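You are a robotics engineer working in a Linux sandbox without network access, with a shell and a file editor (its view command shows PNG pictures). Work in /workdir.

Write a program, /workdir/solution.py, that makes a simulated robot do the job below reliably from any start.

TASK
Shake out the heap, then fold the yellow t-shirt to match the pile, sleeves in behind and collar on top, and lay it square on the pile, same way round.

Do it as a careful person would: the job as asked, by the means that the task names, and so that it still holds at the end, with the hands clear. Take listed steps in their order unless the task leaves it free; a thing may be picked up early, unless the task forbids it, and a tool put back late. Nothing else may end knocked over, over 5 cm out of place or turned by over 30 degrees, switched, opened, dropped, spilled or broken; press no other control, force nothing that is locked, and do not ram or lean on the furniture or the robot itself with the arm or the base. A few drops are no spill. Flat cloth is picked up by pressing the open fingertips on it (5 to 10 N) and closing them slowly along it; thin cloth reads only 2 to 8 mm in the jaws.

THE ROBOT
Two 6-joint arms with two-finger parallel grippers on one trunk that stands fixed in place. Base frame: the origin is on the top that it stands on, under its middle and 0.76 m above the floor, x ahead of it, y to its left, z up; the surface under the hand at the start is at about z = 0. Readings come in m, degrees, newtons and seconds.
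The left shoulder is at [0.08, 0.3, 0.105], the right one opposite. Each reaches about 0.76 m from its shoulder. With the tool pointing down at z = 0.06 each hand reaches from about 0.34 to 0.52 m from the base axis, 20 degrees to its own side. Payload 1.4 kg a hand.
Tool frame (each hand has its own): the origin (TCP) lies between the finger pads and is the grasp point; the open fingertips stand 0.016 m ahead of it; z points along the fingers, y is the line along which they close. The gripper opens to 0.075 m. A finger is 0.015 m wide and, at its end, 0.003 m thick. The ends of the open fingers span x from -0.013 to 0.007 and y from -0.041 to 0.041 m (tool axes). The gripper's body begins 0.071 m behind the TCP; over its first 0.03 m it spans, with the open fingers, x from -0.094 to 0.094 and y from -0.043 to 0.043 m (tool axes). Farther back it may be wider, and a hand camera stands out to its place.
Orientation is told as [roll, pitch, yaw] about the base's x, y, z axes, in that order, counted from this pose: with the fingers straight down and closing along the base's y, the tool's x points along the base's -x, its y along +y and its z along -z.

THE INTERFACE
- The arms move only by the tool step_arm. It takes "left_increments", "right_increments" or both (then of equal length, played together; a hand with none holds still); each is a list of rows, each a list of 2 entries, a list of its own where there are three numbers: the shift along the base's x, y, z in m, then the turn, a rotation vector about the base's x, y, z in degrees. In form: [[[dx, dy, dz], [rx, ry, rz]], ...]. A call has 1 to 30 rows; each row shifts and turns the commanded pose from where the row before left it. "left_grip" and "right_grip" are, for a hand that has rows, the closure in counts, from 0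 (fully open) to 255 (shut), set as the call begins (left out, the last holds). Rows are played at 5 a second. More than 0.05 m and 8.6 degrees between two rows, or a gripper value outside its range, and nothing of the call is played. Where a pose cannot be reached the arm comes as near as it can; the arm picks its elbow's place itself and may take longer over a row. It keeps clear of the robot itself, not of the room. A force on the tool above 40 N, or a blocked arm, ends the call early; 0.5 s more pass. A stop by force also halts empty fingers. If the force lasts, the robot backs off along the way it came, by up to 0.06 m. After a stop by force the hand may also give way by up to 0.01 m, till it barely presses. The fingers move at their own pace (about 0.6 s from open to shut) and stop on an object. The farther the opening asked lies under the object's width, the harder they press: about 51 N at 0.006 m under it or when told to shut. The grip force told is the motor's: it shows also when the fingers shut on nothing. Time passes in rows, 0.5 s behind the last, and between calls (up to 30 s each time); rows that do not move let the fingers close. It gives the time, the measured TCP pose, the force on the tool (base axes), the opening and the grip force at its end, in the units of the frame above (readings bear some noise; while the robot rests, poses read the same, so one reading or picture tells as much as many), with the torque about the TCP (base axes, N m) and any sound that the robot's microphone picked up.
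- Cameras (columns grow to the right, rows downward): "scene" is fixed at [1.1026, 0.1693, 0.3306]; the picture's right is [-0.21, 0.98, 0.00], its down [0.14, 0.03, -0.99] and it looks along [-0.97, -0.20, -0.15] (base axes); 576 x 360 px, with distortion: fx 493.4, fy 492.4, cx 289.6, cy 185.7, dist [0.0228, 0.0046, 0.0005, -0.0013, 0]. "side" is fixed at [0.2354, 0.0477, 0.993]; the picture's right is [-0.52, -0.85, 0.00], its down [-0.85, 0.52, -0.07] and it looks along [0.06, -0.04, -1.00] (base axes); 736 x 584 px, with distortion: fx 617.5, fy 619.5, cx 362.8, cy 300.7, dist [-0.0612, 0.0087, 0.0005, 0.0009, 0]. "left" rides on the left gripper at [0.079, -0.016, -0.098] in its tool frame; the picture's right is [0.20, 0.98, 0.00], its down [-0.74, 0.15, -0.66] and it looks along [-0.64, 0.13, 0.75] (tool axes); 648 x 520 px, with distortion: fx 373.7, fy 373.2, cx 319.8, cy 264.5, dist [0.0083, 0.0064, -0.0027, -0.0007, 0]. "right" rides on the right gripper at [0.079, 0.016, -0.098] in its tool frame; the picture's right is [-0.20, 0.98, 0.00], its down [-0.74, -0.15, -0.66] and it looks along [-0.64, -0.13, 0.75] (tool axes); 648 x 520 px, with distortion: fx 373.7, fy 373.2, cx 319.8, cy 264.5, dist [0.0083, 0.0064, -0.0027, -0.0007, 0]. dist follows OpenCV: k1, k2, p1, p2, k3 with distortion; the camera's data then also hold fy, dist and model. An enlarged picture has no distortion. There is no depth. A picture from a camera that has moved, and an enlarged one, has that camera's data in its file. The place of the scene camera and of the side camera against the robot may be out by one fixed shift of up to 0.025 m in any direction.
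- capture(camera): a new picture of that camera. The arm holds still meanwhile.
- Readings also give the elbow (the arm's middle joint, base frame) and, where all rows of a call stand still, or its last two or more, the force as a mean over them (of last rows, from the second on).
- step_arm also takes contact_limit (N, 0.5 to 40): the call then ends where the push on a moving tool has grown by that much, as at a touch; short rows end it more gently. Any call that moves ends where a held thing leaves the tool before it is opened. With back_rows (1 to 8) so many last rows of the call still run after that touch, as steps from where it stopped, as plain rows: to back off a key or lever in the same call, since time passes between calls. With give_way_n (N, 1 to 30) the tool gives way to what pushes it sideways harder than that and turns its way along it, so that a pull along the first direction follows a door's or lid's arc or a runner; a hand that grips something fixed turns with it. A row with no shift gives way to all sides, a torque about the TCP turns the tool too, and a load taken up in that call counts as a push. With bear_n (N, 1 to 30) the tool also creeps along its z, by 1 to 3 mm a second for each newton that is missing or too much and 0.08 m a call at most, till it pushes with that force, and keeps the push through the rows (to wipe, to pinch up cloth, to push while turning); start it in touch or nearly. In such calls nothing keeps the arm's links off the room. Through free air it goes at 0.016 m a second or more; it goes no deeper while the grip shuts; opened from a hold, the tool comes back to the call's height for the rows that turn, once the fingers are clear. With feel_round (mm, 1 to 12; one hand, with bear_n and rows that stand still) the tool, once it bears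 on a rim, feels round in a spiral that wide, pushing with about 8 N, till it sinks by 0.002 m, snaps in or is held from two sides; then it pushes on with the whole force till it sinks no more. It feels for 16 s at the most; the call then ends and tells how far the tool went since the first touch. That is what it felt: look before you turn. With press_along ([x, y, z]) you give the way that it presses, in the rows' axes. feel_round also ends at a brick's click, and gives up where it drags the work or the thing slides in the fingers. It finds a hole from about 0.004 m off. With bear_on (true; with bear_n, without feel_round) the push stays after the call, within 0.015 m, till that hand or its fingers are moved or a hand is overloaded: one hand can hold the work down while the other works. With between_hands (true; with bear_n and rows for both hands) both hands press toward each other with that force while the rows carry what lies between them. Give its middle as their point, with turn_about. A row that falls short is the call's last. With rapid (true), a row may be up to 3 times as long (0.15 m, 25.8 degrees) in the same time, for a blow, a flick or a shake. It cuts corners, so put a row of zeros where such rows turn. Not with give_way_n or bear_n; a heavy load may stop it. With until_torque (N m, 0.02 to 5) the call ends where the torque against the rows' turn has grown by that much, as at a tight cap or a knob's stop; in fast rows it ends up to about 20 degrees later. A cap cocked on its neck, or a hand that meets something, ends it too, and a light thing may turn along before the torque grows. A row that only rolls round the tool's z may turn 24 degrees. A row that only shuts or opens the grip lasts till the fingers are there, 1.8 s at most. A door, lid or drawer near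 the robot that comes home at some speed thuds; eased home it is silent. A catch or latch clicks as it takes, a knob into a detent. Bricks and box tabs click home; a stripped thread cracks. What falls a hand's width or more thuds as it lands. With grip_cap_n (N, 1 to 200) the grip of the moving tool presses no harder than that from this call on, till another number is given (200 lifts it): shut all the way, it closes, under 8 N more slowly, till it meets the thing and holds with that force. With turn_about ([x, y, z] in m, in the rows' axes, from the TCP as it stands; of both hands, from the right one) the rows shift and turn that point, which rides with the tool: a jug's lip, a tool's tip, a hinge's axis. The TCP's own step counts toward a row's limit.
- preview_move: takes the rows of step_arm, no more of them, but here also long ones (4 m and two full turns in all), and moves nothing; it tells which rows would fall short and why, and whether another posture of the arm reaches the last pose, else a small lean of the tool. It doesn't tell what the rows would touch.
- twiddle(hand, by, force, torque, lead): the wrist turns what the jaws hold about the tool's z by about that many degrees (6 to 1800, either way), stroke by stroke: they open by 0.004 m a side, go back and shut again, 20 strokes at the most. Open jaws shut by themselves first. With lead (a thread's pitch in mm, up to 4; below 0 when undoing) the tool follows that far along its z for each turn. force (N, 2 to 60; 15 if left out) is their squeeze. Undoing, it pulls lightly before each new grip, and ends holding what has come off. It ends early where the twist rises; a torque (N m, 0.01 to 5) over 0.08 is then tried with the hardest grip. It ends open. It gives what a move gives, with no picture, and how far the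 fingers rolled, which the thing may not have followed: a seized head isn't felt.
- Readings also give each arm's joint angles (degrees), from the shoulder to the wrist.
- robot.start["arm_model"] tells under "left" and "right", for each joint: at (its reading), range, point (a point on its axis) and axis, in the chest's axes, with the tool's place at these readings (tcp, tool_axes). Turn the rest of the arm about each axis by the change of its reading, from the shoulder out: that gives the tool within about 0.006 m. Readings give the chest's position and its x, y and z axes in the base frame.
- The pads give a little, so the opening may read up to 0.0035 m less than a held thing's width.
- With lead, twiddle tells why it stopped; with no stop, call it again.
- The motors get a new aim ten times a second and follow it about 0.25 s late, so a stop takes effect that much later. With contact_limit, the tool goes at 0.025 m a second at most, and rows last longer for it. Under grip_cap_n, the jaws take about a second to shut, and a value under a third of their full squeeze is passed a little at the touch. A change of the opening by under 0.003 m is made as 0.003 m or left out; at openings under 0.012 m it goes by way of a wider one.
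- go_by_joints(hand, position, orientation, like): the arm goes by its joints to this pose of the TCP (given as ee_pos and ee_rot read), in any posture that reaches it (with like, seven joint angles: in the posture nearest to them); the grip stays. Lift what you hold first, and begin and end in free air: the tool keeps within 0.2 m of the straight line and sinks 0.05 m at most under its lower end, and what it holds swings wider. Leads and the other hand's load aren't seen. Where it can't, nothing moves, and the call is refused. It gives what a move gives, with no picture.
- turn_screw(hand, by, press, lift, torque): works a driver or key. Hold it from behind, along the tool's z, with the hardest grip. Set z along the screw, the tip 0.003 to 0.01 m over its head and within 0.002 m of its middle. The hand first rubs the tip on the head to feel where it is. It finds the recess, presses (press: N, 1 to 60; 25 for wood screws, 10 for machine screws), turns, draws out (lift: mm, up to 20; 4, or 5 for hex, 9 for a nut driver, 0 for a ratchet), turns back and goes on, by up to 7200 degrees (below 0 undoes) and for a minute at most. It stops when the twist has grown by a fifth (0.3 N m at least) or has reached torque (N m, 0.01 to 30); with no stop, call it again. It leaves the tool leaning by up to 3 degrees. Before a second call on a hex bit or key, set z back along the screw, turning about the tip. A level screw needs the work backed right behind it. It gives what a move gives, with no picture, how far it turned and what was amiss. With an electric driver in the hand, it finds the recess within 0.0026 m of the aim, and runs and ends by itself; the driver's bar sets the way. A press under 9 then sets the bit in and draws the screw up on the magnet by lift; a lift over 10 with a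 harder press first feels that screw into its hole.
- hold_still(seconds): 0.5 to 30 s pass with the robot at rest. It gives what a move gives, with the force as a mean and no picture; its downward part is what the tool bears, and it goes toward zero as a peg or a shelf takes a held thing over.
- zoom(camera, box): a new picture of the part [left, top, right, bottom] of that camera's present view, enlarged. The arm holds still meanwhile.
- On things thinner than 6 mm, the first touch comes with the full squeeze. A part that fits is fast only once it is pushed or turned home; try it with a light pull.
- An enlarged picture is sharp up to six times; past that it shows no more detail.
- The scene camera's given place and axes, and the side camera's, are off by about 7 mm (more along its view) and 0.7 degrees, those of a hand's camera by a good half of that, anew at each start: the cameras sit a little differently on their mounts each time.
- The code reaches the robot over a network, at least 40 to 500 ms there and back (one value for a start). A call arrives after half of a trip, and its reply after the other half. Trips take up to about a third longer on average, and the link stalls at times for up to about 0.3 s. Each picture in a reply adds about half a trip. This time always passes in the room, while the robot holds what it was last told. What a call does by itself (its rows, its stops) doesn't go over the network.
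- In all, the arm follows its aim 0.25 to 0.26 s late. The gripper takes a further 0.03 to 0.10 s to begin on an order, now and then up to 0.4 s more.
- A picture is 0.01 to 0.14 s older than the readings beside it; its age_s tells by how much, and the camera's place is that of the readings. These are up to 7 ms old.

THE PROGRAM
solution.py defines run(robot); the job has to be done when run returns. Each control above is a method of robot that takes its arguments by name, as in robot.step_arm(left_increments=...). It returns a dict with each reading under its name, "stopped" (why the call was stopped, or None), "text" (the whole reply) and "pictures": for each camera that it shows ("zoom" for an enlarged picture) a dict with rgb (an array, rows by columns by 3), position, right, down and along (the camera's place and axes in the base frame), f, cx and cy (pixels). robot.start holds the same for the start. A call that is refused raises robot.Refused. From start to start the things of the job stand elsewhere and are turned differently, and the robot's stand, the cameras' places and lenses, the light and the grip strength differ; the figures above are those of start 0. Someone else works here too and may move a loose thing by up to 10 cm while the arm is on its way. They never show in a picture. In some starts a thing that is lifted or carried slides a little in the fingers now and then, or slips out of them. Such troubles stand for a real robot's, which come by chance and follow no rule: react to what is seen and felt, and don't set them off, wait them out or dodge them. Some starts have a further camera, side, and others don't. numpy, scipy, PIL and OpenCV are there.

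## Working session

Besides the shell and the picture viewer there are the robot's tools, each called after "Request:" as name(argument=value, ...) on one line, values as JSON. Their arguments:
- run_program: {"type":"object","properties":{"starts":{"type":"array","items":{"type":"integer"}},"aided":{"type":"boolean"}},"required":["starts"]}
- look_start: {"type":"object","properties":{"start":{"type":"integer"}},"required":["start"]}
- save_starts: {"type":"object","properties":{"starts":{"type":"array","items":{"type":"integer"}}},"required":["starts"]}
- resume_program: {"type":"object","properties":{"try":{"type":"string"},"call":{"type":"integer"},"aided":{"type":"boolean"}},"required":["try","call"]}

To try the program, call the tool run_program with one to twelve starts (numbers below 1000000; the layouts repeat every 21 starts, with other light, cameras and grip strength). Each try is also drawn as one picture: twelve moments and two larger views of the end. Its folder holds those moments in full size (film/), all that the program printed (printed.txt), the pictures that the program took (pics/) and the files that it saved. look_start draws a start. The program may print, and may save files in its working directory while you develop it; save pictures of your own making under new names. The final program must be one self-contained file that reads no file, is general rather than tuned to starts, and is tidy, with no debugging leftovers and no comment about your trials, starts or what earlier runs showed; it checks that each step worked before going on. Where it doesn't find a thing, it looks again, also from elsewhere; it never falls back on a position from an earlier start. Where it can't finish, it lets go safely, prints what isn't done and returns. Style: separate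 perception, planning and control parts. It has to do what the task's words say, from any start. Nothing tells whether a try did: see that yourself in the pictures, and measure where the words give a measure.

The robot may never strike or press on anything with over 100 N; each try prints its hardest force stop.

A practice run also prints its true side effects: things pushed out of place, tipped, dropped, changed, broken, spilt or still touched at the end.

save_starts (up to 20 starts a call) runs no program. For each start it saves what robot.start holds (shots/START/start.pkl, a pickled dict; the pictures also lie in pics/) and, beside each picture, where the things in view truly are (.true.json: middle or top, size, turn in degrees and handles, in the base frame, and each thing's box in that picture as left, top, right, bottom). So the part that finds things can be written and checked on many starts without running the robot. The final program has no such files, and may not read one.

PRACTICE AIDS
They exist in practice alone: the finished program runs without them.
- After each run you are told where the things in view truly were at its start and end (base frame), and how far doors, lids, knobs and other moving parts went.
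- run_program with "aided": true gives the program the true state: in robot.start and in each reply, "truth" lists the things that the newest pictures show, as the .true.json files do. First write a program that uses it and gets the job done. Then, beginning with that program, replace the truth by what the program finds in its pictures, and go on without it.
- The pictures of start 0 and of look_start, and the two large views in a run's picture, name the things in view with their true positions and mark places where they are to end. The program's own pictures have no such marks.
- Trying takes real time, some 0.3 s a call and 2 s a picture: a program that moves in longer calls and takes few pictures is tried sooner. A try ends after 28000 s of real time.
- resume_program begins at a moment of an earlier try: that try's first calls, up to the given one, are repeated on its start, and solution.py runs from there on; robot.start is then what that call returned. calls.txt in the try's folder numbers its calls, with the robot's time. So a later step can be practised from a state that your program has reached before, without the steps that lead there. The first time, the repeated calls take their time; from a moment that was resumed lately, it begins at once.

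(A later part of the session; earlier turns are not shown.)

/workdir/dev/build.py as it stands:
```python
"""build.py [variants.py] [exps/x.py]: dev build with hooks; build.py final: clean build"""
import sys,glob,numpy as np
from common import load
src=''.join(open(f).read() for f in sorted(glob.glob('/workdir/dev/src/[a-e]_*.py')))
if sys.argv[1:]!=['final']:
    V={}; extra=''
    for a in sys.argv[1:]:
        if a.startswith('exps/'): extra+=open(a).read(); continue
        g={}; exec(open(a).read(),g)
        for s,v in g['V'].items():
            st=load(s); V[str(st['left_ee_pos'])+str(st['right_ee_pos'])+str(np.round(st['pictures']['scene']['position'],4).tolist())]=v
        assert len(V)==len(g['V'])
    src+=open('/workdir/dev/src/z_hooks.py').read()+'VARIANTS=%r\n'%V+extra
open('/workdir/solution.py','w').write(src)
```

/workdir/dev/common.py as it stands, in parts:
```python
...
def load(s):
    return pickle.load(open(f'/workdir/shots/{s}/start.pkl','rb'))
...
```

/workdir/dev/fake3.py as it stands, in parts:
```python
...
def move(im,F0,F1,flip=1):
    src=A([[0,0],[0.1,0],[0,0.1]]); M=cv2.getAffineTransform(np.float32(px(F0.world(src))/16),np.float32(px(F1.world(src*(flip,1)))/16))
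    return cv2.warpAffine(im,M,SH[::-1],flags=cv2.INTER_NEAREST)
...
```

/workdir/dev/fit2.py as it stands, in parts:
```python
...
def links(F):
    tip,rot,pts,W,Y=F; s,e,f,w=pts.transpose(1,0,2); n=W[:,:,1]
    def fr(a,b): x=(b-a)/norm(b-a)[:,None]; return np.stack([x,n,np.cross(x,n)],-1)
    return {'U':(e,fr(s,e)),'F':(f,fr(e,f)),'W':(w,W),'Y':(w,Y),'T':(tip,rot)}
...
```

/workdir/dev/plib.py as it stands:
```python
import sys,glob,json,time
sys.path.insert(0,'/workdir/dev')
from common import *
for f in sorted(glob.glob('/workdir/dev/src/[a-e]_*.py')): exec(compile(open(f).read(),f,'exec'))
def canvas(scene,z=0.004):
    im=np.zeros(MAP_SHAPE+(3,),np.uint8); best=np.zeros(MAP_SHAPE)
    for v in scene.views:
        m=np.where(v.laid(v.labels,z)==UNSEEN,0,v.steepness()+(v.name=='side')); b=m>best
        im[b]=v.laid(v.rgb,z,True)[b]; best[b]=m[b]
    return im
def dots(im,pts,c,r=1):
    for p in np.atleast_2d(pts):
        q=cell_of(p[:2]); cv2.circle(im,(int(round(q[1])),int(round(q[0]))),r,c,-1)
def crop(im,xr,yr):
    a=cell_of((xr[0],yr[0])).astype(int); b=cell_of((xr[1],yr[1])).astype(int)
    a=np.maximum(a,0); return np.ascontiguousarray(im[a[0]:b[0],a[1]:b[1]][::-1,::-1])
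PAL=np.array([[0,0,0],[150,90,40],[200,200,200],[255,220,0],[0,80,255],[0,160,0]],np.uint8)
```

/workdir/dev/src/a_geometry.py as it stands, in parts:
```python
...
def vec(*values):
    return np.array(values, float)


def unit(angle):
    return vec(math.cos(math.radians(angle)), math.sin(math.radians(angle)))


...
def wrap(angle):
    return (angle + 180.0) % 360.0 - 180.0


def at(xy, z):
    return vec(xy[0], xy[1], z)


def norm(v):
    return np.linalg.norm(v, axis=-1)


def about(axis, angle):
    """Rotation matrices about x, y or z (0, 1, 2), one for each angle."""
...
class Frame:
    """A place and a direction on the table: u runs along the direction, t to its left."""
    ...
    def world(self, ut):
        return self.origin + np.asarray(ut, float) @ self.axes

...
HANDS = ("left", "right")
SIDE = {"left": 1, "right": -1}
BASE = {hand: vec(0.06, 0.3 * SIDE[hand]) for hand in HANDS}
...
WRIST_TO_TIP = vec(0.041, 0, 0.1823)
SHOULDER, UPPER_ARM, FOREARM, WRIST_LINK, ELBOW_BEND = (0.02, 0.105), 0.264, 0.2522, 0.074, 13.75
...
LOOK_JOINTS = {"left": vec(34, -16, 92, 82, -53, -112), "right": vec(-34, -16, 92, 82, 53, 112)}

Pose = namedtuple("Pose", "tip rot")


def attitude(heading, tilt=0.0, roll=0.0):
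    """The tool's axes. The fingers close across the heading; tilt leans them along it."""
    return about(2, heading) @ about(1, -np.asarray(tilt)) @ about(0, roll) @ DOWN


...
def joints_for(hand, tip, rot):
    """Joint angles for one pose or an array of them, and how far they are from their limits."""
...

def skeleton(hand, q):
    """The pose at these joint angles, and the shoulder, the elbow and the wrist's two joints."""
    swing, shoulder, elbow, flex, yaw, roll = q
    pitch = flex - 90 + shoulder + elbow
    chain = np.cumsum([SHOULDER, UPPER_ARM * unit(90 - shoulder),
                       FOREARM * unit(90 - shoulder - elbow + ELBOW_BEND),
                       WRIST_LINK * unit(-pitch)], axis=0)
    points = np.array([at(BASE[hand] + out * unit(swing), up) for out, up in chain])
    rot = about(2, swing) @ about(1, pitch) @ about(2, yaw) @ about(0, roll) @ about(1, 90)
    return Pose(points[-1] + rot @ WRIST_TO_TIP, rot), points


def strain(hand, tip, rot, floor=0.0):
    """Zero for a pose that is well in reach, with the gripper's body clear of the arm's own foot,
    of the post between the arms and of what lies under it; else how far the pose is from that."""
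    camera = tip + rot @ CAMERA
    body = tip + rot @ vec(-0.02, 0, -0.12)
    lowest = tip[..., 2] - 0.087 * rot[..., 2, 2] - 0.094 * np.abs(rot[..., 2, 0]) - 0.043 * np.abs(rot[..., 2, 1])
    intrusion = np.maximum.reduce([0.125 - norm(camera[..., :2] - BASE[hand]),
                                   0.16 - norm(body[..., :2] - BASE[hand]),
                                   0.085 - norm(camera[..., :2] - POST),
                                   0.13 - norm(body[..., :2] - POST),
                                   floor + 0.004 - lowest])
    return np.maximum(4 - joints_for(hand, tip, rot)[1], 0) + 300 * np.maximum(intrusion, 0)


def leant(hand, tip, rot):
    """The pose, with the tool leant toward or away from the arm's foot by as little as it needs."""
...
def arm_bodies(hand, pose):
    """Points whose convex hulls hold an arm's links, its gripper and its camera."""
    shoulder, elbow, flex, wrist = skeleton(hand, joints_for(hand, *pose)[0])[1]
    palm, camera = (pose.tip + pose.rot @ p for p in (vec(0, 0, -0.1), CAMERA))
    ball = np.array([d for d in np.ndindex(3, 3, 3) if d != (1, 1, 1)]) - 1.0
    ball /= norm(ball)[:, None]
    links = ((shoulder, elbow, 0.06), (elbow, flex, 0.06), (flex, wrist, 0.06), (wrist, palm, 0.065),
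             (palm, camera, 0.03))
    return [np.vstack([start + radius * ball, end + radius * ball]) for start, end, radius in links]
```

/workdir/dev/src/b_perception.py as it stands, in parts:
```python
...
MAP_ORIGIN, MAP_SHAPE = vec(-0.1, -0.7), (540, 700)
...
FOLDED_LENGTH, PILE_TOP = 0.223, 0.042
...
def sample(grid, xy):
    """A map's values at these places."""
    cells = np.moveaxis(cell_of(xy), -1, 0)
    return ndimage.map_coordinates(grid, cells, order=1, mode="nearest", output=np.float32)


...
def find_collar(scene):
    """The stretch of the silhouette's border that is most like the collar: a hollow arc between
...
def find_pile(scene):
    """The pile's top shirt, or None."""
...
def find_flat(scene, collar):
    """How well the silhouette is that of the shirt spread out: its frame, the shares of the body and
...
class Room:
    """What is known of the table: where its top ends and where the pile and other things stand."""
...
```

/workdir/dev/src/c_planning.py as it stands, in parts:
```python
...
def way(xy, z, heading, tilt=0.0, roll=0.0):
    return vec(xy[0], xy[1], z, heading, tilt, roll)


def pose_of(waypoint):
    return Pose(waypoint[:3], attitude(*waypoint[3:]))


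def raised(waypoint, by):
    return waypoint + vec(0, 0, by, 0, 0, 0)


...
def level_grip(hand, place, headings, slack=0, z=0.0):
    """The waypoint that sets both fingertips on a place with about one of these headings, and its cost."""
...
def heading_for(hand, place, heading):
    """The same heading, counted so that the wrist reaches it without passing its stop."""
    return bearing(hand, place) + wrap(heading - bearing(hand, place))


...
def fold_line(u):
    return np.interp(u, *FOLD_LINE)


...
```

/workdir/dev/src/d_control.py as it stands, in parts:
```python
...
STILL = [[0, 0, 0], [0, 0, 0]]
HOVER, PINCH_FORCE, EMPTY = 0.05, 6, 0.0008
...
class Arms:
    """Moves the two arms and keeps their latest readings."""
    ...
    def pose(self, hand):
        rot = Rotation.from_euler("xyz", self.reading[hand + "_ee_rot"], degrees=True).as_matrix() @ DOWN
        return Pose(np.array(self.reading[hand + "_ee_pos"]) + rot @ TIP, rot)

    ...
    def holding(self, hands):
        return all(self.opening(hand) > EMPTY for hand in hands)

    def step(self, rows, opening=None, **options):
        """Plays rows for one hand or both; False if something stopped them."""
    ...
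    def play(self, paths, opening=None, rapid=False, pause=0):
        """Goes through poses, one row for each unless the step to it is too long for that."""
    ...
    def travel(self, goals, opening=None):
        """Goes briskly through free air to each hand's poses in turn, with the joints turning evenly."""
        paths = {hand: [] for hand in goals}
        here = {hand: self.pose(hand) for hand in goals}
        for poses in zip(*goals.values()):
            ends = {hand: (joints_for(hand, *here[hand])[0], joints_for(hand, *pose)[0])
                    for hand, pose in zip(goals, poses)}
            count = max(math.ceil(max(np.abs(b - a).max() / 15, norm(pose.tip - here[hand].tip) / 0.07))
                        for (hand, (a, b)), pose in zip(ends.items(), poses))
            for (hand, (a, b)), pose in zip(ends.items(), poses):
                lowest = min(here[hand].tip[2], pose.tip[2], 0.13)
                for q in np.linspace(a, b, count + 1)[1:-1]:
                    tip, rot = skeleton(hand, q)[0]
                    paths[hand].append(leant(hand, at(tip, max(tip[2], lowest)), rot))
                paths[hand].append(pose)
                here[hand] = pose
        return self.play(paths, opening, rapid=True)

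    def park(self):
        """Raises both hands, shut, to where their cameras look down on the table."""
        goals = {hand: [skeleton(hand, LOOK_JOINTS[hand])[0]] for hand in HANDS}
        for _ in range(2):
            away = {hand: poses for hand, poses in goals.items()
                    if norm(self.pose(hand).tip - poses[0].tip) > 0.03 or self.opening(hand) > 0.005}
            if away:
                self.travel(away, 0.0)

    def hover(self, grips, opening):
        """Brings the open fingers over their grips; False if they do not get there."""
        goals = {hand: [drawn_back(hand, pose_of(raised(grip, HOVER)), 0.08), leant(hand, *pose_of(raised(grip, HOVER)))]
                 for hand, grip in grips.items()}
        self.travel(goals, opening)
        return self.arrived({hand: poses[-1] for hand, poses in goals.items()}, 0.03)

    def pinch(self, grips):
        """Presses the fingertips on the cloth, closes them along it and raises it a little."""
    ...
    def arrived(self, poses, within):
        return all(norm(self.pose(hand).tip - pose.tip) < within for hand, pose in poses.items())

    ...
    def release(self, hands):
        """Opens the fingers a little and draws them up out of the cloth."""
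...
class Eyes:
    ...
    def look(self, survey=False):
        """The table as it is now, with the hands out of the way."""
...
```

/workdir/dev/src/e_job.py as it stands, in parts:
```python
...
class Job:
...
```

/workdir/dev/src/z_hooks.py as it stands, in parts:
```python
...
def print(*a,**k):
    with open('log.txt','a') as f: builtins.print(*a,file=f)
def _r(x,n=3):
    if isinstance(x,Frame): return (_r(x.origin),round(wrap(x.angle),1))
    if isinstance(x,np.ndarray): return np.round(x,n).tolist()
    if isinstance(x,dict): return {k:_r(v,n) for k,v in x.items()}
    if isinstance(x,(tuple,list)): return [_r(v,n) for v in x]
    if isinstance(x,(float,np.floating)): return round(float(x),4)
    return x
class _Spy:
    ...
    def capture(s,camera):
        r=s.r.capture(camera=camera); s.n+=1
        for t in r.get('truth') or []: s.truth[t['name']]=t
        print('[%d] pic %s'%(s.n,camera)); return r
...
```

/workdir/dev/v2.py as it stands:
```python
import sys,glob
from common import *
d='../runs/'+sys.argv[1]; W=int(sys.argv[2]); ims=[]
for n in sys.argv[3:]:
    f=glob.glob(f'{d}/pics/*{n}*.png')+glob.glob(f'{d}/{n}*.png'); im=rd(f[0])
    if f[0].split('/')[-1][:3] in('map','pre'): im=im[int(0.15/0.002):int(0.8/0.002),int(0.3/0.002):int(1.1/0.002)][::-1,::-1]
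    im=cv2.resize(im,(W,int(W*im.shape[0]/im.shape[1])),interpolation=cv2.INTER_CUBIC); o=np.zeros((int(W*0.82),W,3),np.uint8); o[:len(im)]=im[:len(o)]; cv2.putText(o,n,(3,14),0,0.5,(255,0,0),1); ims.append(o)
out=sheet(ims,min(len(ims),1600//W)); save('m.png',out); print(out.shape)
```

```bash
cd /workdir/dev; cp -r src src_010; python3 - <<'EOF'
s=open('src/a_geometry.py').read()
a=s.index("def skeleton(");b=s.index("def strain(")
s=s[:a]+'''def links(hand, q):
    """The places and axes of the elbow's, the forearm's and the wrist's far ends, and the tool's pose."""
    swing, shoulder, elbow, flex, yaw, roll = np.moveaxis(q, -1, 0)
    place = at(BASE[hand], 0) + about(2, swing) @ vec(SHOULDER[0], 0, SHOULDER[1])
    frames = []
    for length, pitch in ((UPPER_ARM, shoulder - 90), (FOREARM, shoulder + elbow - ELBOW_BEND - 90),
                          (WRIST_LINK, shoulder + elbow + flex - 90)):
        axes = about(2, swing) @ about(1, pitch)
        place = place + length * axes[..., 0]
        frames.append(Pose(place, axes))
    rot = axes @ about(2, yaw) @ about(0, roll) @ about(1, 90)
    return frames + [Pose(place + rot @ WRIST_TO_TIP, rot)]


def balls(hand, tip, rot):
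    """The middles of the balls that stand for an arm, in the order of BALL_RADII."""
    frames = links(hand, joints_for(hand, tip, rot)[0])[:3] + [Pose(tip, rot)]
    return np.concatenate([place[..., None, :] + np.array(part)[:, :3] @ np.swapaxes(axes, -1, -2)
                           for (place, axes), part in zip(frames, ARM_BALLS)], -2)


def clearance(left, right):
    """The gap between the two arms, from their balls."""
    gaps = norm(left[..., :, None, :] - right[..., None, :, :]) - BALL_RADII[:, None] - BALL_RADII
    return gaps.min((-1, -2))


'''+s[b:]
s=s.replace('''
Pose = namedtuple''','''
# Balls (x, y, z, radius) that stand for the upper arm, the forearm, the wrist and the gripper.
ARM_BALLS = (
    [(-0.15, 0, 0, 0.036), (-0.1, 0, 0, 0.036), (-0.05, 0, 0, 0.036), (0, 0.038, 0, 0.038), (0, -0.038, 0, 0.038)],
    [(-0.2, 0.035, 0.04, 0.03), (-0.2, -0.035, 0.04, 0.03), (-0.155, 0, 0.04, 0.034), (-0.11, 0, 0.038, 0.036),
     (-0.06, 0, 0.012, 0.032), (-0.005, 0.035, 0, 0.022), (-0.005, -0.035, 0, 0.022)],
    [(-0.025, 0, 0.076, 0.026), (0.015, 0, 0.09, 0.019), (0, 0, 0.035, 0.024)],
    [(-0.041, 0, -0.158, 0.025), (-0.041, 0, -0.117, 0.025), (-0.1, 0, -0.104, 0.015), (-0.01, 0.042, -0.092, 0.013),
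     (-0.01, -0.042, -0.092, 0.013), (-0.045, 0.022, -0.048, 0.01), (-0.045, -0.022, -0.048, 0.01),
     (0, 0.02, -0.01, 0.012), (0, -0.02, -0.01, 0.012), (0.04, 0, -0.11, 0.012), (0.086, 0, -0.117, 0.02)])
BALL_RADII = np.array([ball[3] for part in ARM_BALLS for ball in part])

Pose = namedtuple''')
s=s.replace("    shoulder, elbow, flex, wrist = skeleton(hand, joints_for(hand, *pose)[0])[1]\n","    elbow, flex, wrist, _ = (link.tip for link in links(hand, joints_for(hand, *pose)[0]))\n    shoulder = at(BASE[hand], SHOULDER[1])\n")
s=s.replace("    links = ((shoulder","    rods = ((shoulder").replace("             (palm, camera, 0.03))","            (palm, camera, 0.03))").replace("radius in links]","radius in rods]")
open('src/a_geometry.py','w').write(s)
s=open('src/d_control.py').read()
s=s.replace("skeleton(hand, q)[0]","links(hand, q)[-1]").replace("skeleton(hand, LOOK_JOINTS[hand])[0]","links(hand, LOOK_JOINTS[hand])[-1]")
open('src/d_control.py','w').write(s)
EOF
cat > fit3.py <<'EOF'
from plib import *
FB,FC=pickle.load(open('out/fit1.pkl','rb'))
for F in (FB,FC):
    g=clearance(*[balls(h,f[0],f[1]) for h,f in zip(HANDS,F)]); print(np.percentile(g,[0,1,5,25,50,75,90,95,99,100]).round(4))
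q=joints_for('left',FB[0][0],FB[0][1])[0]; L=links('left',q); print(np.abs(L[-1].tip-FB[0][0]).max(),np.abs(L[0].tip-FB[0][2][:,1]).max())
EOF
python3 fit3.py
```

```text
[-0.0288 -0.0218 -0.0171 -0.0082 -0.0025  0.0032  0.0074  0.0113  0.0229
  0.0326]
[-0.0418 -0.0273 -0.0163 -0.0014  0.0113  0.0236  0.0315  0.0358  0.0476
  0.0543]
2.7755575615628914e-16 5.551115123125783e-17
```

```bash
cd /workdir/dev; cat > exps/e3.py <<'EOF'
ARM_GAP=0.022
def paced(legs, step):
    """Each hand's waypoints, filled in so that no step is longer than this or turns by much."""
    legs = np.array(list(legs.values()))
    paths = [legs[:, 0]]
    for start, end in zip(legs.swapaxes(0, 1), legs.swapaxes(0, 1)[1:]):
        count = math.ceil(max(norm((end - start)[:, :3]).max() / step, norm((end - start)[:, 3:]).max() / 8, 0.1))
        paths += list(np.linspace(start, end, count + 1)[1:])
    return np.stack(paths, 1)


def trouble(hands, paths, room):
    """For each moment of the hands' paths, how badly the arms are strained or in each other's or the pile's way."""
    total, arms = 0, []
    for hand, path in zip(hands, paths):
        tip, rot = path[..., :3], attitude(*np.moveaxis(path[..., 3:], -1, 0))
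        arms.append(balls(hand, tip, rot))
        stretched = np.interp(tip[..., 2], (0.02, 0.08), (44, 28)) - joints_for(hand, tip, rot)[0][..., 2]
        gripper, radii = arms[-1][..., -11:, :], BALL_RADII[-11:]
        on_pile = np.minimum(0.015 - sample(room.pile, gripper[..., :2]), PILE_TOP + 0.01 - gripper[..., 2]) + radii
        total = (total + strain(hand, tip, rot) ** 2 + np.maximum(stretched / 2, 0) ** 2
                 + (np.maximum(200 * on_pile, 0) ** 2).sum(-1))
    if len(arms) == 2:
        gaps = norm(arms[0][..., None, :] - arms[1][..., None, :, :]) - BALL_RADII[:, None] - BALL_RADII
        total = total + (np.maximum(400 * (ARM_GAP - gaps), 0) ** 2).sum((-1, -2))
    return total


def suited(legs, step, room, stiffness=(0.03, 0.02, 0.02), slack=8):
    """Paths through the waypoints, with the tools turned and leant as little as keeps them out of trouble;
    what that costs, and the worst trouble left. The fingertips stay level at the first waypoint."""
    wished = paced(legs, step)
    hands, count = wished.shape[:2]
    weights = np.vstack([(1.5 / slack, 0.03, 2), np.tile(stiffness, (count - 1, 1))])
    probes = np.vstack([np.zeros(3 * hands), 0.05 * np.eye(3 * hands)]).reshape(-1, hands, 1, 3).swapaxes(0, 1)

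    def changed(change):
        return np.concatenate([np.zeros_like(change), change], -1)

    def cost(x):
        change = x.reshape(hands, count, 3)
        troubles = trouble(legs, wished[:, None] + changed(change[:, None] + probes), room)
        slope = (troubles[1:] - troubles[0]).reshape(hands, 3, count).swapaxes(1, 2) / 0.05
        bend = np.diff(change, axis=1)
        return (troubles[0].sum() + ((weights * change) ** 2).sum() + 0.02 * (bend ** 2).sum(),
                (slope + 2 * weights ** 2 * change - 0.04 * np.diff(bend, axis=1, prepend=0, append=0)).ravel())

    best = optimize.minimize(cost, np.zeros(hands * count * 3), jac=True, method="L-BFGS-B", options={"maxiter": 80, "ftol": 1e-4})
    paths = wished + changed(best.x.reshape(hands, count, 3))
    return dict(zip(legs, paths)), best.fun / count, math.sqrt(trouble(legs, paths, room).max())

def tuck_legs(frame, side, hands, onward=0.005, ufar=0.42):
    legs = {}
    for hand, u in zip(hands, (0.045, ufar)):
        line = fold_line(u)
        grip = level_grip(hand, frame.world((u, side * line)), [frame.angle], 15)[0]
        legs[hand] = [way(frame.world((u, side * (line + t))), z, frame.angle if z else grip[3], grip[4], -side * roll)
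                      for t, z, roll in ((0, 0, 0), (-0.005, 0.025, 0), (-0.125, 0.17, 10), (-0.10, 0.115, 20), (-0.04, 0.05, 20), (onward, 0.014, 20))]
    return legs

def half_legs(frame, half=0.065, back=0.165, onward=0.04):
    legs = {}
    for hand in HANDS:
        s = SIDE[hand]; sense = 1 if abs(wrap(frame.angle)) < 90 else -1
        heading = wrap(2*frame.angle)/2 - 90 * s
        legs[hand] = [way(frame.world((0.225 + u, s * sense * half)), z, heading, 34, -s * sense * roll)
                      for u, z, roll in ((0, 0, 0), (-0.005, 0.025, 0), (-back, 0.245, 0), (0.03 - back, 0.18, 10), (0.14 - back, 0.07, 20), (0.205 - back + onward - 0.04, 0.024, 20))]
    return legs
EOF
cat > t8.py <<'EOF'
from plib import *
exec(open('exps/e3.py').read())
np.set_printoptions(precision=3,suppress=True,linewidth=200)
room=Room(); room.pile=np.ones(MAP_SHAPE,np.float32)
for ang in (0,-15,-30):
    print('angle',ang)
    for y in (-0.12,-0.08,-0.04,0,0.04,0.08,0.12):
        o=''
        for side in (1,-1):
            F=Frame(Frame((0.36,y),ang).world((-0.225,-side*0.085)),ang)
            for hands in (HANDS,HANDS[::-1]):
                t=time.time(); p,c,w=suited(tuck_legs(F,side,hands),0.03,room); o+='  s%d far %s %6.1f %5.1f'%(side,hands[1][0],c,w)
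        print('line at y',y,o,'%.1fs'%(time.time()-t))
EOF
OMP_NUM_THREADS=1 python3 t8.py
```

```text
angle 0
line at y -0.12   s1 far r    0.9   0.3  s1 far l   19.3  13.6  s-1 far r    1.0   0.3  s-1 far l    0.4   1.7 0.7s
line at y -0.08   s1 far r    0.7   0.1  s1 far l    2.9   6.0  s-1 far r    0.4   0.1  s-1 far l    0.1   0.1 0.5s
line at y -0.04   s1 far r    0.3   0.1  s1 far l    0.5   0.3  s-1 far r    0.3   0.1  s-1 far l    0.1   0.1 0.8s
line at y 0   s1 far r    0.1   0.1  s1 far l    0.3   0.2  s-1 far r    0.3   0.2  s-1 far l    0.1   0.1 0.7s
line at y 0.04   s1 far r    0.1   0.0  s1 far l    0.3   0.1  s-1 far r    0.4   0.2  s-1 far l    0.3   0.1 0.7s
line at y 0.08   s1 far r    0.1   0.1  s1 far l    0.5   0.2  s-1 far r    3.0   5.8  s-1 far l    0.5   0.3 0.8s
line at y 0.12   s1 far r    0.4   1.7  s1 far l    0.6   0.2  s-1 far r   20.2  13.8  s-1 far l    1.0   0.2 0.5s
angle -15
line at y -0.12   s1 far r    0.2   0.1  s1 far l   11.1   9.7  s-1 far r    0.3   0.1  s-1 far l    2.3   5.0 0.7s
line at y -0.08   s1 far r    0.1   0.1  s1 far l    0.9   1.9  s-1 far r    0.3   0.1  s-1 far l    0.3   1.2 0.5s
line at y -0.04   s1 far r    0.1   0.0  s1 far l    0.6   0.5  s-1 far r    0.3   0.1  s-1 far l    0.3   0.1 0.8s
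line at y 0   s1 far r    0.0   0.0  s1 far l    0.4   0.2  s-1 far r    0.3   0.2  s-1 far l    0.7   0.1 0.7s
line at y 0.04   s1 far r    0.1   0.0  s1 far l    0.8   0.4  s-1 far r    0.6   0.8  s-1 far l    1.2   0.4 0.8s
line at y 0.08   s1 far r    0.1   0.1  s1 far l    2.2   0.5  s-1 far r    2.9   3.0  s-1 far l    1.5   0.5 0.6s
line at y 0.12   s1 far r    0.1   0.1  s1 far l    2.4   0.4  s-1 far r   19.4   7.9  s-1 far l    1.0   0.4 0.5s
angle -30
line at y -0.12   s1 far r    0.1   0.1  s1 far l   13.3   9.2  s-1 far r    0.3   0.1  s-1 far l    9.8   8.9 0.9s
line at y -0.08   s1 far r    0.1   0.1  s1 far l    3.9   4.3  s-1 far r    0.3   0.1  s-1 far l    2.6   4.2 0.8s
line at y -0.04   s1 far r    0.1   0.1  s1 far l    2.5   4.0  s-1 far r    0.3   0.2  s-1 far l    1.7   2.9 0.7s
line at y 0   s1 far r    0.1   0.1  s1 far l    2.0   0.3  s-1 far r    0.3   0.2  s-1 far l    1.1   0.2 0.7s
line at y 0.04   s1 far r    0.1   0.0  s1 far l    1.7   0.4  s-1 far r    0.5   0.9  s-1 far l  136.0  41.1 0.6s
line at y 0.08   s1 far r    0.1   0.1  s1 far l   51.9  22.7  s-1 far r    0.5   0.4  s-1 far l    1.9   0.3 0.7s
line at y 0.12   s1 far r    0.3   0.3  s1 far l    0.6   0.1  s-1 far r    0.6   0.3  s-1 far l    3.3   0.3 0.6s
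```

```bash
cd /workdir/dev; cat > t9.py <<'EOF'
from plib import *
exec(open('exps/e3.py').read())
np.set_printoptions(precision=3,suppress=True,linewidth=200)
room=Room(); room.pile=np.ones(MAP_SHAPE,np.float32)
def show(r,k=2):
    p,c,w=r; print('cost',round(c,2),round(w,2)); B=[balls(h,v[:,:3],attitude(*v[:,3:].T)) for h,v in p.items()]
    for i in range(0,len(B[0]),k): print('  ',*[f'{h[0]} {v[i,:3]} {v[i,3:].round()}' for h,v in p.items()],clearance(*B)[i].round(3) if len(B)>1 else '')
F=Frame((0.136,-0.04),0)
show(suited(tuck_legs(F,-1,HANDS),0.03,room),3)
show(suited(tuck_legs(F,-1,HANDS[::-1]),0.03,room),3)
show(suited(half_legs(F),0.03,room))
for ang in (0,-15,-30):
  for y in (-0.08,-0.04,0,0.04):
    print(ang,y,[np.round(suited(half_legs(Frame(Frame((0.36,y),ang).world((-0.225,0)),ang),h,b),0.03,room)[1:],1).tolist() for h,b in((0.065,0.165),(0.065,0.08),(0.058,0.08))])
EOF
OMP_NUM_THREADS=1 python3 t9.py
```

```text
cost 0.64 0.1
   l [ 0.181 -0.131  0.   ] [ 0.  4. -0.] r [ 0.556 -0.119  0.   ] [ 1. 36.  0.] 0.022
   l [ 0.181 -0.091  0.066] [  0.   9. -13.] r [ 0.556 -0.08   0.066] [ 1. 32. 12.] 0.022
   l [ 0.181 -0.04   0.129] [-0. 14. -8.] r [ 0.556 -0.028  0.129] [-2. 27. 21.] 0.033
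   l [ 0.181 -0.014  0.152] [-1. 14. -3.] r [ 0.556 -0.002  0.152] [-3. 29. 28.] 0.045
   l [ 0.181 -0.051  0.093] [ 1. 10. -4.] r [ 0.556 -0.039  0.093] [-2. 28. 31.] 0.024
   l [ 0.181 -0.113  0.032] [ 1.  9. -7.] r [ 0.556 -0.101  0.032] [-3. 28. 30.] 0.025
cost 0.58 2.11
   r [ 0.181 -0.131  0.   ] [-0.  0.  0.] l [ 0.556 -0.119  0.   ] [-23.  44.  -0.] 0.075
   r [ 0.181 -0.108  0.046] [-0.  0.  1.] l [ 0.556 -0.097  0.046] [-6. 47. -4.] 0.056
   r [ 0.181 -0.057  0.108] [-0.  0.  6.] l [ 0.556 -0.045  0.108] [-4. 50. -1.] 0.045
   r [ 0.181 -0.006  0.17 ] [ 0.  0. 10.] l [0.556 0.006 0.17 ] [-5. 51.  2.] 0.033
   r [ 0.181 -0.031  0.115] [-0.  0. 20.] l [ 0.556 -0.019  0.115] [-7. 51. 10.] 0.05
   r [ 0.181 -0.091  0.05 ] [-0.  0. 20.] l [ 0.556 -0.079  0.05 ] [-11.  49.   4.] 0.062
cost 0.0 0.0
   l [0.361 0.025 0.   ] [-90.  34.   0.] r [ 0.361 -0.105  0.   ] [90. 34.  0.] 0.051
   l [0.34  0.025 0.047] [-90.  34.   0.] r [ 0.34  -0.105  0.047] [90. 34.  0.] 0.051
   l [0.308 0.025 0.091] [-90.  34.   0.] r [ 0.308 -0.105  0.091] [90. 34.  0.] 0.051
   l [0.276 0.025 0.135] [-90.  34.   0.] r [ 0.276 -0.105  0.135] [90. 34.  0.] 0.051
   l [0.244 0.025 0.179] [-90.  34.   0.] r [ 0.244 -0.105  0.179] [90. 34.  0.] 0.051
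   l [0.212 0.025 0.223] [-90.  34.   0.] r [ 0.212 -0.105  0.223] [90. 34.  0.] 0.051
   l [0.206 0.025 0.223] [-90.  34.  -3.] r [ 0.206 -0.105  0.223] [90. 34.  3.] 0.05
   l [0.226 0.025 0.18 ] [-90.  34. -10.] r [ 0.226 -0.105  0.18 ] [90. 34. 10.] 0.049
   l [0.263 0.025 0.143] [-90.  34. -13.] r [ 0.263 -0.105  0.143] [90. 34. 13.] 0.047
   l [0.299 0.025 0.107] [-90.  34. -17.] r [ 0.299 -0.105  0.107] [90. 34. 17.] 0.046
   l [0.336 0.025 0.07 ] [-90.  34. -20.] r [ 0.336 -0.105  0.07 ] [90. 34. 20.] 0.043
   l [0.379 0.025 0.039] [-90.  34. -20.] r [ 0.379 -0.105  0.039] [90. 34. 20.] 0.043
0 -0.08 [[0.0, 0.0], [0.0, 0.1], [0.0, 0.1]]
0 -0.04 [[0.0, 0.0], [0.0, 0.0], [0.0, 0.0]]
0 0 [[0.0, 0.0], [0.0, 0.0], [0.0, 0.0]]
0 0.04 [[0.0, 0.0], [0.0, 0.0], [0.0, 0.0]]
-15 -0.08 [[0.0, 0.1], [0.1, 0.0], [0.1, 0.1]]
-15 -0.04 [[0.0, 0.0], [0.1, 0.1], [0.1, 0.1]]
-15 0 [[0.0, 0.1], [0.1, 0.1], [0.1, 0.1]]
-15 0.04 [[0.0, 0.1], [0.1, 0.1], [0.1, 0.1]]
-30 -0.08 [[0.1, 0.1], [0.2, 0.2], [0.2, 0.1]]
-30 -0.04 [[0.1, 0.1], [1218.6, 76.2], [0.2, 0.1]]
-30 0 [[0.1, 0.1], [0.2, 0.1], [0.2, 0.1]]
-30 0.04 [[0.2, 0.1], [0.2, 0.1], [0.2, 0.1]]
```

```bash
cd /workdir/dev; cat > exps/e4.py <<'EOF'
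Move = namedtuple("Move", "paths opening shake rides")
def best_move(options, opening, step, room, rides=True, **k):
    paths, cost, worst = min((suited(legs, step, room, **k) for legs in options), key=lambda r: r[1] + r[2])
    print('    best_move', _r(cost), _r(worst), {h: _r(p[[0, p[:, 2].argmax(), -1]], 2) for h, p in paths.items()})
    return Move(paths, opening, None, rides)

def _pinch(self, grips):
    near = {hand: pose_of(raised(grip, 0.014)) for hand, grip in grips.items()}
    for _ in range(2):
        self.play({hand: [pose] for hand, pose in near.items()})
        if all(norm((self.pose(hand).tip - pose.tip)[:2]) < 0.005 for hand, pose in near.items()):
            break
    press = dict(bear_n=PINCH_FORCE, press_along=[0, 0, -1])
    self.step({hand: [STILL] * 4 for hand in grips}, **press)
    self.step({hand: [STILL] * 3 for hand in grips}, 0.0, **press)
    return self.holding(grips)
_pinch.__code__=_pinch.__code__.replace(co_name='pinch'); Arms.pinch=_pinch

def carry(self, paths):
    paths = {hand: [leant(hand, *pose_of(w)) for w in path] for hand, path in paths.items()}
    for _ in range(3):
        self.play(paths)
        if self.arrived({hand: path[-1] for hand, path in paths.items()}, 0.02):
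            return self.holding(paths)
        if not any(self.holding([hand]) for hand in paths):
            break
        gaps = sum(norm([pose.tip for pose in path] - self.pose(hand).tip) for hand, path in paths.items())
        paths = {hand: path[gaps.argmin():] for hand, path in paths.items()}
    return False
Arms.carry=carry

def handle(self, move):
    arms, hands = self.arms, list(move.paths)
    wished = {hand: path[0] for hand, path in move.paths.items()}
    if not arms.hover(wished, move.opening):
        return False
    shifts = {}
    for hand, grip in wished.items():
        offset = self.eyes.offset(self.scene, hand, grip[:2])
        shifts[hand] = way(vec(0,0) if offset is None or norm(offset)>0.02 else offset, 0, 0)
    grips = {hand: grip + shifts[hand] for hand, grip in wished.items()}
    if not arms.pinch(grips):
        missed = {hand: grips[hand] for hand in hands if not arms.holding([hand])}
        arms.play({hand: [pose_of(raised(grip, 0.03))] for hand, grip in missed.items()}, move.opening, pause=2)
        arms.pinch(missed)
    done = arms.holding(hands)
    if done:
        top=move.paths[hands[0]][:,2].argmax()+1
        arms.carry({hand: path[1:top] + move.rides * shifts[hand] for hand, path in move.paths.items()})
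        arms.robot.capture('scene'); arms.robot.capture('side')
        done=arms.carry({hand: path[top:] + move.rides * shifts[hand] for hand, path in move.paths.items()})
    arms.release(hands)
    return done
def perform(self, move):
    done = self.handle(move)
    self.scene = self.eyes.look()
    return done
Job.handle=handle; Job.perform=perform

def stack_legs(crease, toward, pile, hand, turn, inset=0.016):
    place = crease + inset * unit(toward)
    grip = level_grip(hand, place, [toward + turn], 10)[0]
    heading = heading_for(hand, pile.world((0.12, 0)), pile.angle + 180 + turn)
    over = place + 0.15 * unit(toward)
    leg = [grip, raised(grip, 0.025), way(over, 0.25, grip[3]), way((over + pile.origin) / 2, 0.3, (grip[3] + heading) / 2)]
    leg += [way(pile.world((u, 0)), PILE_TOP + z, heading) for u, z in ((-0.02, 0.245), (-0.01, 0.2), (0.16, 0.06), (FOLDED_LENGTH - 0.01, 0.022))]
    return {hand: leg}

def do_tucks(self,frame):
    for side in (1,-1):
        self.perform(best_move([tuck_legs(frame,side,hands) for hands in (HANDS,HANDS[::-1])],0.034,0.03,self.room))
        L=frame.local(self.scene.points); edge=[np.percentile(side*L[np.abs(L[:,0]-u)<0.03,1],98) for u in (0.08,0.2,0.3,0.4)]
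        print('edges',_r(edge),_r([np.percentile(-side*L[np.abs(L[:,0]-u)<0.03,1],98) for u in (0.08,0.2,0.3,0.4)]))
        if side==1: frame=Frame(frame.world((0,side*(np.median(edge)-0.095))),frame.angle)
    L=frame.local(self.scene.points); return Frame(frame.world((0,np.median(L[:,1]))),frame.angle)
def do_stack(self,frame,opening=0.055):
    toward=frame.angle+180
    local = Frame(frame.origin, toward).local(self.scene.points)
    u = np.percentile(local[np.abs(local[:, 1]) < 0.04, 0], 0.5)
    t = np.mean(np.percentile(local[local[:, 0] < u + 0.06, 1], (2, 98)))
    pile = self.eyes.find_pile(self.scene); crease=Frame(frame.origin, toward).world((u, t))
    self.perform(best_move([stack_legs(crease,toward,pile,hand,turn) for hand in HANDS for turn in (90,-90)],opening,0.03,self.room,False))
def _do(self):
    self.eyes.shift=vec(-0.01,-0.003)
    self.scene=self.eyes.look(survey=False)
    frame=do_tucks(self,find_flat(self.scene,find_collar(self.scene)).frame)
    self.perform(best_move([half_legs(frame)],0.04,0.03,self.room))
    do_stack(self,frame)
Job.do=_do
EOF
sed -i 's/options={"maxiter": 80, "ftol": 1e-4})/bounds=[(-80, 80)] * (hands * count * 3), options={"maxiter": 80, "ftol": 1e-4})/; s/z, heading, 34, -s/z, heading, 30, -s/' exps/e3.py
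sed -i 's/^    if _n.startswith(.plan_.): _watch(_n,_mv)/    if _n.startswith("plan_"): pass/' src/z_hooks.py
python3 build.py exps/e3.py exps/e4.py
```

```text
(no output)
```

Request:
resume_program(try="010_start2", call=49, aided=true)

```text
start 2: the program ran to its end; ended at 182 s after 54 calls; force stops 0; side effects: none; picture: runs/014_start2/film.png
truly, at the start (base frame, m): yellow t-shirt middle [0.205, 0.066, 0.033], its own corners (two of the hem, then the upper outer ends) [[0.131, 0.049, 0.002], [0.182, 0.064, 0.001], [0.257, -0.027, 0.001], [0.139, 0.129, 0.001]], the middle of its top edge [0.284, 0.045, 0.003], 19% lying open; folded blue t-shirt middle [0.339, 0.272, 0.031], turned -100.0 degrees; folded green t-shirt middle [0.336, 0.259, 0.01], turned -102.0 degrees; glass middle [0.635, 0.228, 0.045], turned -174.0 degrees; water carafe middle [0.66, 0.378, 0.105], turned 180.0 degrees; orange middle [0.57, 0.563, 0.038], turned -177.0 degrees; fruit bowl middle [0.605, 0.553, 0.036], turned -180.0 degrees; apple middle [0.642, 0.554, 0.037], turned -179.0 degrees
truly, at the end (base frame, m): yellow t-shirt middle [0.354, 0.258, 0.06], its own corners (two of the hem, then the upper outer ends) [[0.407, 0.193, 0.046], [0.428, 0.302, 0.043], [0.399, 0.316, 0.043], [0.376, 0.161, 0.012]], the middle of its top edge [0.424, 0.261, 0.065], 27% lying open; folded blue t-shirt middle [0.34, 0.277, 0.031], turned -100.0 degrees; folded green t-shirt middle [0.336, 0.26, 0.01], turned -102.0 degrees; water carafe middle [0.66, 0.378, 0.105], turned 180.0 degrees; glass middle [0.635, 0.228, 0.045], turned -174.0 degrees
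```

```bash
cd /workdir; d=$(ls -t runs | head -1); echo $d; cut -c1-260 runs/$d/log.txt | grep -v "pic " | head -90; ls runs/$d runs/$d/pics | grep png | tr '\n' ' '
```

```text
014_start2
variant {} /workdir/runs/014_start2
    LOOK 1 views 1 area 0.1307 centre [0.367, -0.045] shift [-0.01, -0.003] TRUTH c [0.345, -0.043, 0.006] top 0.027 open 0.85 neck [0.152, -0.037, 0.002]
    find_collar [([0.142,-0.039],-1.1),3.2765,0.0081]
    find_flat [([0.136,-0.04],-0.8),0.9646,[0.0,0.1667],0.0]
    best_move 0.0754 0.0832 {'left': [[0.18, 0.05, 0.0, -0.92, 1.66, -0.06], [0.18, -0.07, 0.17, -0.78, -0.03, -13.27], [0.18, 0.06, 0.01, -0.12, 1.94, -26.2]], 'right': [[0.56, 0.03, 0.0, -0.71, 40.96, 0.01], [0.56, -0.09, 0.17, 1.2, 41.96, -2.1], [0.56, 0.04
[2] hover   t=101.8 w=8 |l10 [0.182,0.049,0.054] [-1,-1,-1] F[-1,3,-2] g0.034 |r10 [0.556,0.032,0.055] [0,-41,0] F[-1,0,2] g0.034  
    offset_seen [[-0.004,-0.012],0.0005]
    offset_seen [[0.01,0.006],0.002]
[5] pinch   t=103.1 w=16 |l1 [0.181,0.041,0.014] [0,-1,-1] F[-1,4,-1] g0.034 |r1 [0.57,0.042,0.018] [1,-42,-1] F[-5,-5,0] g0.034  
[6] pinch   t=104.6 w=23 |l4 [0.18,0.04,0.007] [0,-1,-1] F[0,1,4] g0.034 |r4 [0.573,0.044,0.015] [2,-42,-2] F[2,3,4] g0.034  
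[7] pinch   t=110.6 w=62 |l3 [0.181,0.036,0.006] [-1,-2,-1] F[1,1,7] g0.0058 |r3 [0.583,0.049,0.015] [4,-46,-4] F[5,4,9] g0.0027  
[8] carry   t=112.1 w=72 |l8 [0.179,-0.0,0.058] [-2,-2,-2] F[0,1,-1] g0.0054 |r8 [0.554,-0.026,0.041] [-4,-36,2] F[2,1,-1] g0.0024 ## ['left hand out of reach, approached as far as the arm can: row 4 (row 4: the arm would meet the other arm; short by 0.02 m an
[9] carry   t=113.1 w=81 |l6 [0.178,-0.004,0.067] [-2,-1,-1] F[0,1,-2] g0.0054 |r6 [0.565,-0.017,0.084] [-1,-40,1] F[-1,0,-2] g0.0027 ## ['left hand out of reach, approached as far as the arm can: row 2 (row 2: the arm would meet the other arm; short by 0.022 
[10] carry   t=114.0 w=87 |l5 [0.179,-0.01,0.079] [-3,-2,-1] F[-1,2,-1] g0.0054 |r5 [0.566,-0.017,0.088] [-1,-40,0] F[-2,-2,-2] g0.0027 ## ['left hand out of reach, approached as far as the arm can: row 1 (row 1: the arm would meet the other arm; short by 0.01
[13] carry   t=115.6 w=101 |l9 [0.179,-0.025,0.094] [-6,-1,-1] F[3,-5,2] g0.0054 |r9 [0.566,-0.048,0.122] [-3,-41,0] F[6,5,1] g0.0024 ## ['left hand out of reach, approached as far as the arm can: row 1 (row 1: the arm would meet the other arm; short by 0.027 
[14] carry   t=117.7 w=119 |l7 [0.179,0.04,0.016] [-27,-2,0] F[3,-3,2] g0.0037 |r7 [0.57,0.042,0.022] [-7,-44,2] F[-9,-10,-1] g0.0024  
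[17] release t=120.2 w=142 |l6 [0.176,0.045,0.106] [-26,-2,0] F[0,0,-4] g0.0258 |r6 [0.569,0.043,0.11] [-2,-50,-2] F[-6,-6,-3] g0.0255  
[18] park    t=123.0 w=146 |l11 [0.355,0.295,0.342] [-8,56,130] F[0,-4,-4] g0.0 |r11 [0.355,-0.295,0.341] [8,56,-130] F[2,0,1] g0.0  
    LOOK 19 views 1 area 0.1053 centre [0.365, -0.07] shift [-0.008, -0.005] TRUTH c [0.344, -0.05, 0.007] top 0.03 open 0.69 neck [0.149, -0.026, 0.002]
edges [0.0966, 0.0888, 0.086, 0.0856] [0.1529, 0.1557, 0.1441, 0.1397]
    best_move 0.5795 0.2237 {'left': [[0.18, -0.14, 0.0, -1.08, 4.33, -0.06], [0.18, -0.01, 0.17, -1.24, 15.89, -5.48], [0.18, -0.14, 0.01, -1.15, 9.49, -5.35]], 'right': [[0.56, -0.13, 0.0, -0.78, 39.49, 0.03], [0.56, -0.01, 0.17, -3.24, 31.81, 24.57], [0.56,
[20] hover   t=127.1 w=153 |l10 [0.203,-0.124,0.143] [-11,-4,6] F[3,-7,4] g0.034 |r10 [0.549,-0.141,0.134] [4,-38,-6] F[0,1,1] g0.034 ## ['left hand out of reach, approached as far as the arm can: row 8 (row 8: the arm would meet the other arm; short by 0.032 
[21] park    t=129.4 w=157 |l7 [0.357,0.298,0.337] [-6,55,132] F[1,4,3] g0.0 |r7 [0.358,-0.294,0.339] [8,55,-130] F[1,1,0] g0.0  
    LOOK 22 views 1 area 0.1053 centre [0.365, -0.07] shift [-0.008, -0.005] TRUTH c [0.344, -0.05, 0.007] top 0.03 open 0.69 neck [0.149, -0.026, 0.002]
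edges [0.1453, 0.148, 0.1365, 0.132] [0.1043, 0.0963, 0.0937, 0.0932]
    best_move 0.0054 0.0275 {'left': [[0.36, -0.0, 0.0, -90.82, 30.0, 0.0], [0.2, -0.0, 0.24, -90.82, 30.0, 0.0], [0.4, -0.0, 0.02, -90.82, 30.0, -20.0]], 'right': [[0.36, -0.13, 0.0, 89.18, 30.01, -0.0], [0.2, -0.13, 0.24, 88.01, 30.97, -4.1], [0.4, -0.13, 0.
[23] hover   t=133.5 w=164 |l14 [0.363,-0.005,0.055] [0,-30,-91] F[4,-4,2] g0.0401 |r14 [0.36,-0.136,0.052] [0,-30,89] F[1,0,2] g0.0401  
    offset_seen [[-0.002,-0.018],0.0004]
    offset_seen [[0.0,0.01],0.0003]
[26] pinch   t=134.9 w=171 |l1 [0.36,-0.021,0.015] [0,-30,-91] F[0,0,7] g0.0398 |r1 [0.36,-0.124,0.013] [0,-30,89] F[0,-1,2] g0.0401  
[27] pinch   t=136.3 w=180 |l4 [0.362,-0.023,0.015] [1,-30,-91] F[-1,3,4] g0.0398 |r4 [0.362,-0.123,0.007] [-1,-30,90] F[0,0,6] g0.0398  
[28] pinch   t=142.4 w=221 |l3 [0.367,-0.028,0.014] [2,-32,-92] F[0,2,10] g0.0037 |r3 [0.366,-0.12,0.007] [-1,-31,90] F[-1,-1,8] g0.0034  
[29] carry   t=145.2 w=243 |l11 [0.188,-0.016,0.218] [-3,-28,-90] F[0,1,-2] g0.0037 |r11 [0.189,-0.122,0.228] [-2,-30,87] F[4,0,2] g0.0034  
[30] carry   t=146.1 w=248 |l1 [0.194,-0.017,0.248] [0,-30,-90] F[-2,3,-6] g0.0037 |r1 [0.194,-0.122,0.246] [-4,-31,88] F[0,2,1] g0.0034  
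[33] carry   t=149.5 w=276 |l12 [0.399,-0.022,0.025] [-19,-30,-91] F[-8,4,-1] g0.0037 |r12 [0.4,-0.127,0.025] [19,-30,90] F[-8,-2,-1] g0.0034  
[36] release t=152.5 w=302 |l6 [0.4,-0.022,0.117] [-11,-36,-96] F[-10,4,-5] g0.0255 |r6 [0.401,-0.128,0.116] [8,-34,96] F[-3,1,-1] g0.0255  
[37] park    t=155.8 w=305 |l13 [0.356,0.296,0.341] [-7,55,131] F[1,3,4] g0.0 |r13 [0.355,-0.294,0.342] [7,55,-131] F[-1,2,-2] g0.0  
    LOOK 38 views 1 area 0.0593 centre [0.321, -0.069] shift [-0.008, -0.009] TRUTH c [0.317, -0.048, 0.015] top 0.052 open 0.39 neck [0.216, -0.035, 0.002]
    find_folded [([0.451,0.252],169.5),1.0,0.0015,True]
    find_pile [([0.451,0.252],169.5),1.0,0.0015,True]
    best_move 0.3653 0.1419 {'left': [[0.41, -0.08, 0.0, -91.02, 33.33, -0.02], [0.36, 0.09, 0.3, -4.85, 29.75, -17.84], [0.24, 0.29, 0.06, 80.56, -0.45, -12.36]]}
[39] hover   t=160.1 w=312 |l13 [0.413,-0.084,0.046] [-1,-33,-90] F[6,-6,2] g0.0554  
    offset_seen [[-0.004,0.002],0.002]
[41] pinch   t=161.2 w=316 |l1 [0.41,-0.081,0.018] [0,-34,-91] F[6,-5,2] g0.0554  
[42] pinch   t=162.6 w=325 |l4 [0.41,-0.082,0.017] [1,-34,-91] F[3,-2,5] g0.0554  
[43] pinch   t=165.3 w=346 |l3 [0.412,-0.085,0.017] [2,-36,-92] F[-1,1,7] g0.0034  
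[44] carry   t=170.3 w=381 |l22 [0.357,0.091,0.277] [-17,-27,-6] F[-3,2,-6] g0.0034  
[45] carry   t=171.2 w=387 |l1 [0.356,0.086,0.304] [-18,-30,-4] F[-4,2,-8] g0.0034  
[48] carry   t=177.0 w=436 |l24 [0.247,0.29,0.067] [-13,0,81] F[5,-1,2] g0.0034  
[51] release t=179.5 w=491 |l6 [0.285,0.288,0.158] [-13,0,81] F[-2,0,-3] g0.0255  
[52] park    t=181.0 w=493 |l4 [0.355,0.294,0.341] [-7,56,131] F[0,2,3] g0.0  
    LOOK 53 views 1 area 0.0461 centre [0.389, 0.273] shift [-0.01, -0.008] TRUTH c [0.354, 0.258, 0.06] top 0.101 open 0.27 neck [0.424, 0.261, 0.065]
END {'yellow t-shirt': {'name': 'yellow t-shirt', 'centre': [0.354, 0.258, 0.06], 'corners': [[0.294, 0.182, 0.047], [0.442, 0.159, 0.037], [0.413, 0.364, 0.056], [0.245, 0.316, 0.058]], 'top_z': 0.101, 'own_corners': [[0.407, 0.193, 0.046], [0.428, 0.302, 0.0
film.png map_001.png map_019.png map_022.png map_038.png map_053.png pre_015.png pre_034.png pre_049.png 065_side.png 066_side.png 069_left.png 070_right.png 078_scene.png 079_side.png 082_side.png 083_scene.png 086_side.png 090_side.png 092_left.png 093_right.png 101_scene.png 102_side.png 104_side.png 105_scene.png 108_side.png 111_left.png 118_scene.png 119_side.png 121_side.png 122_scene.png 125_side.png 126_scene.png 
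```

```bash
cd /workdir/dev; python3 v2.py 014_start2 400 078_scene 079_side map_019 101_scene 102_side 105_scene map_038 118_scene 119_side 122_scene map_053 126_scene; grep -o "## .*" ../runs/014_start2/log.txt | cut -c1-400
```

```text
(984, 1600, 3)
## ['left hand out of reach, approached as far as the arm can: row 4 (row 4: the arm would meet the other arm; short by 0.02 m and 1.0 degrees)'] 
## ['left hand out of reach, approached as far as the arm can: row 2 (row 2: the arm would meet the other arm; short by 0.022 m and 1.0 degrees)'] 
## ['left hand out of reach, approached as far as the arm can: row 1 (row 1: the arm would meet the other arm; short by 0.014 m and 1.0 degrees)'] 
## ['left hand out of reach, approached as far as the arm can: row 1 (row 1: the arm would meet the other arm; short by 0.027 m and 4.0 degrees)'] 
## ['left hand out of reach, approached as far as the arm can: row 8 (row 8: the arm would meet the other arm; short by 0.032 m and 7.0 degrees)', 'right hand out of reach, approached as far as the arm can: row 8 (row 8: the arm would meet the other arm; short by 0.009 m and 4.0 degrees)'] 
```

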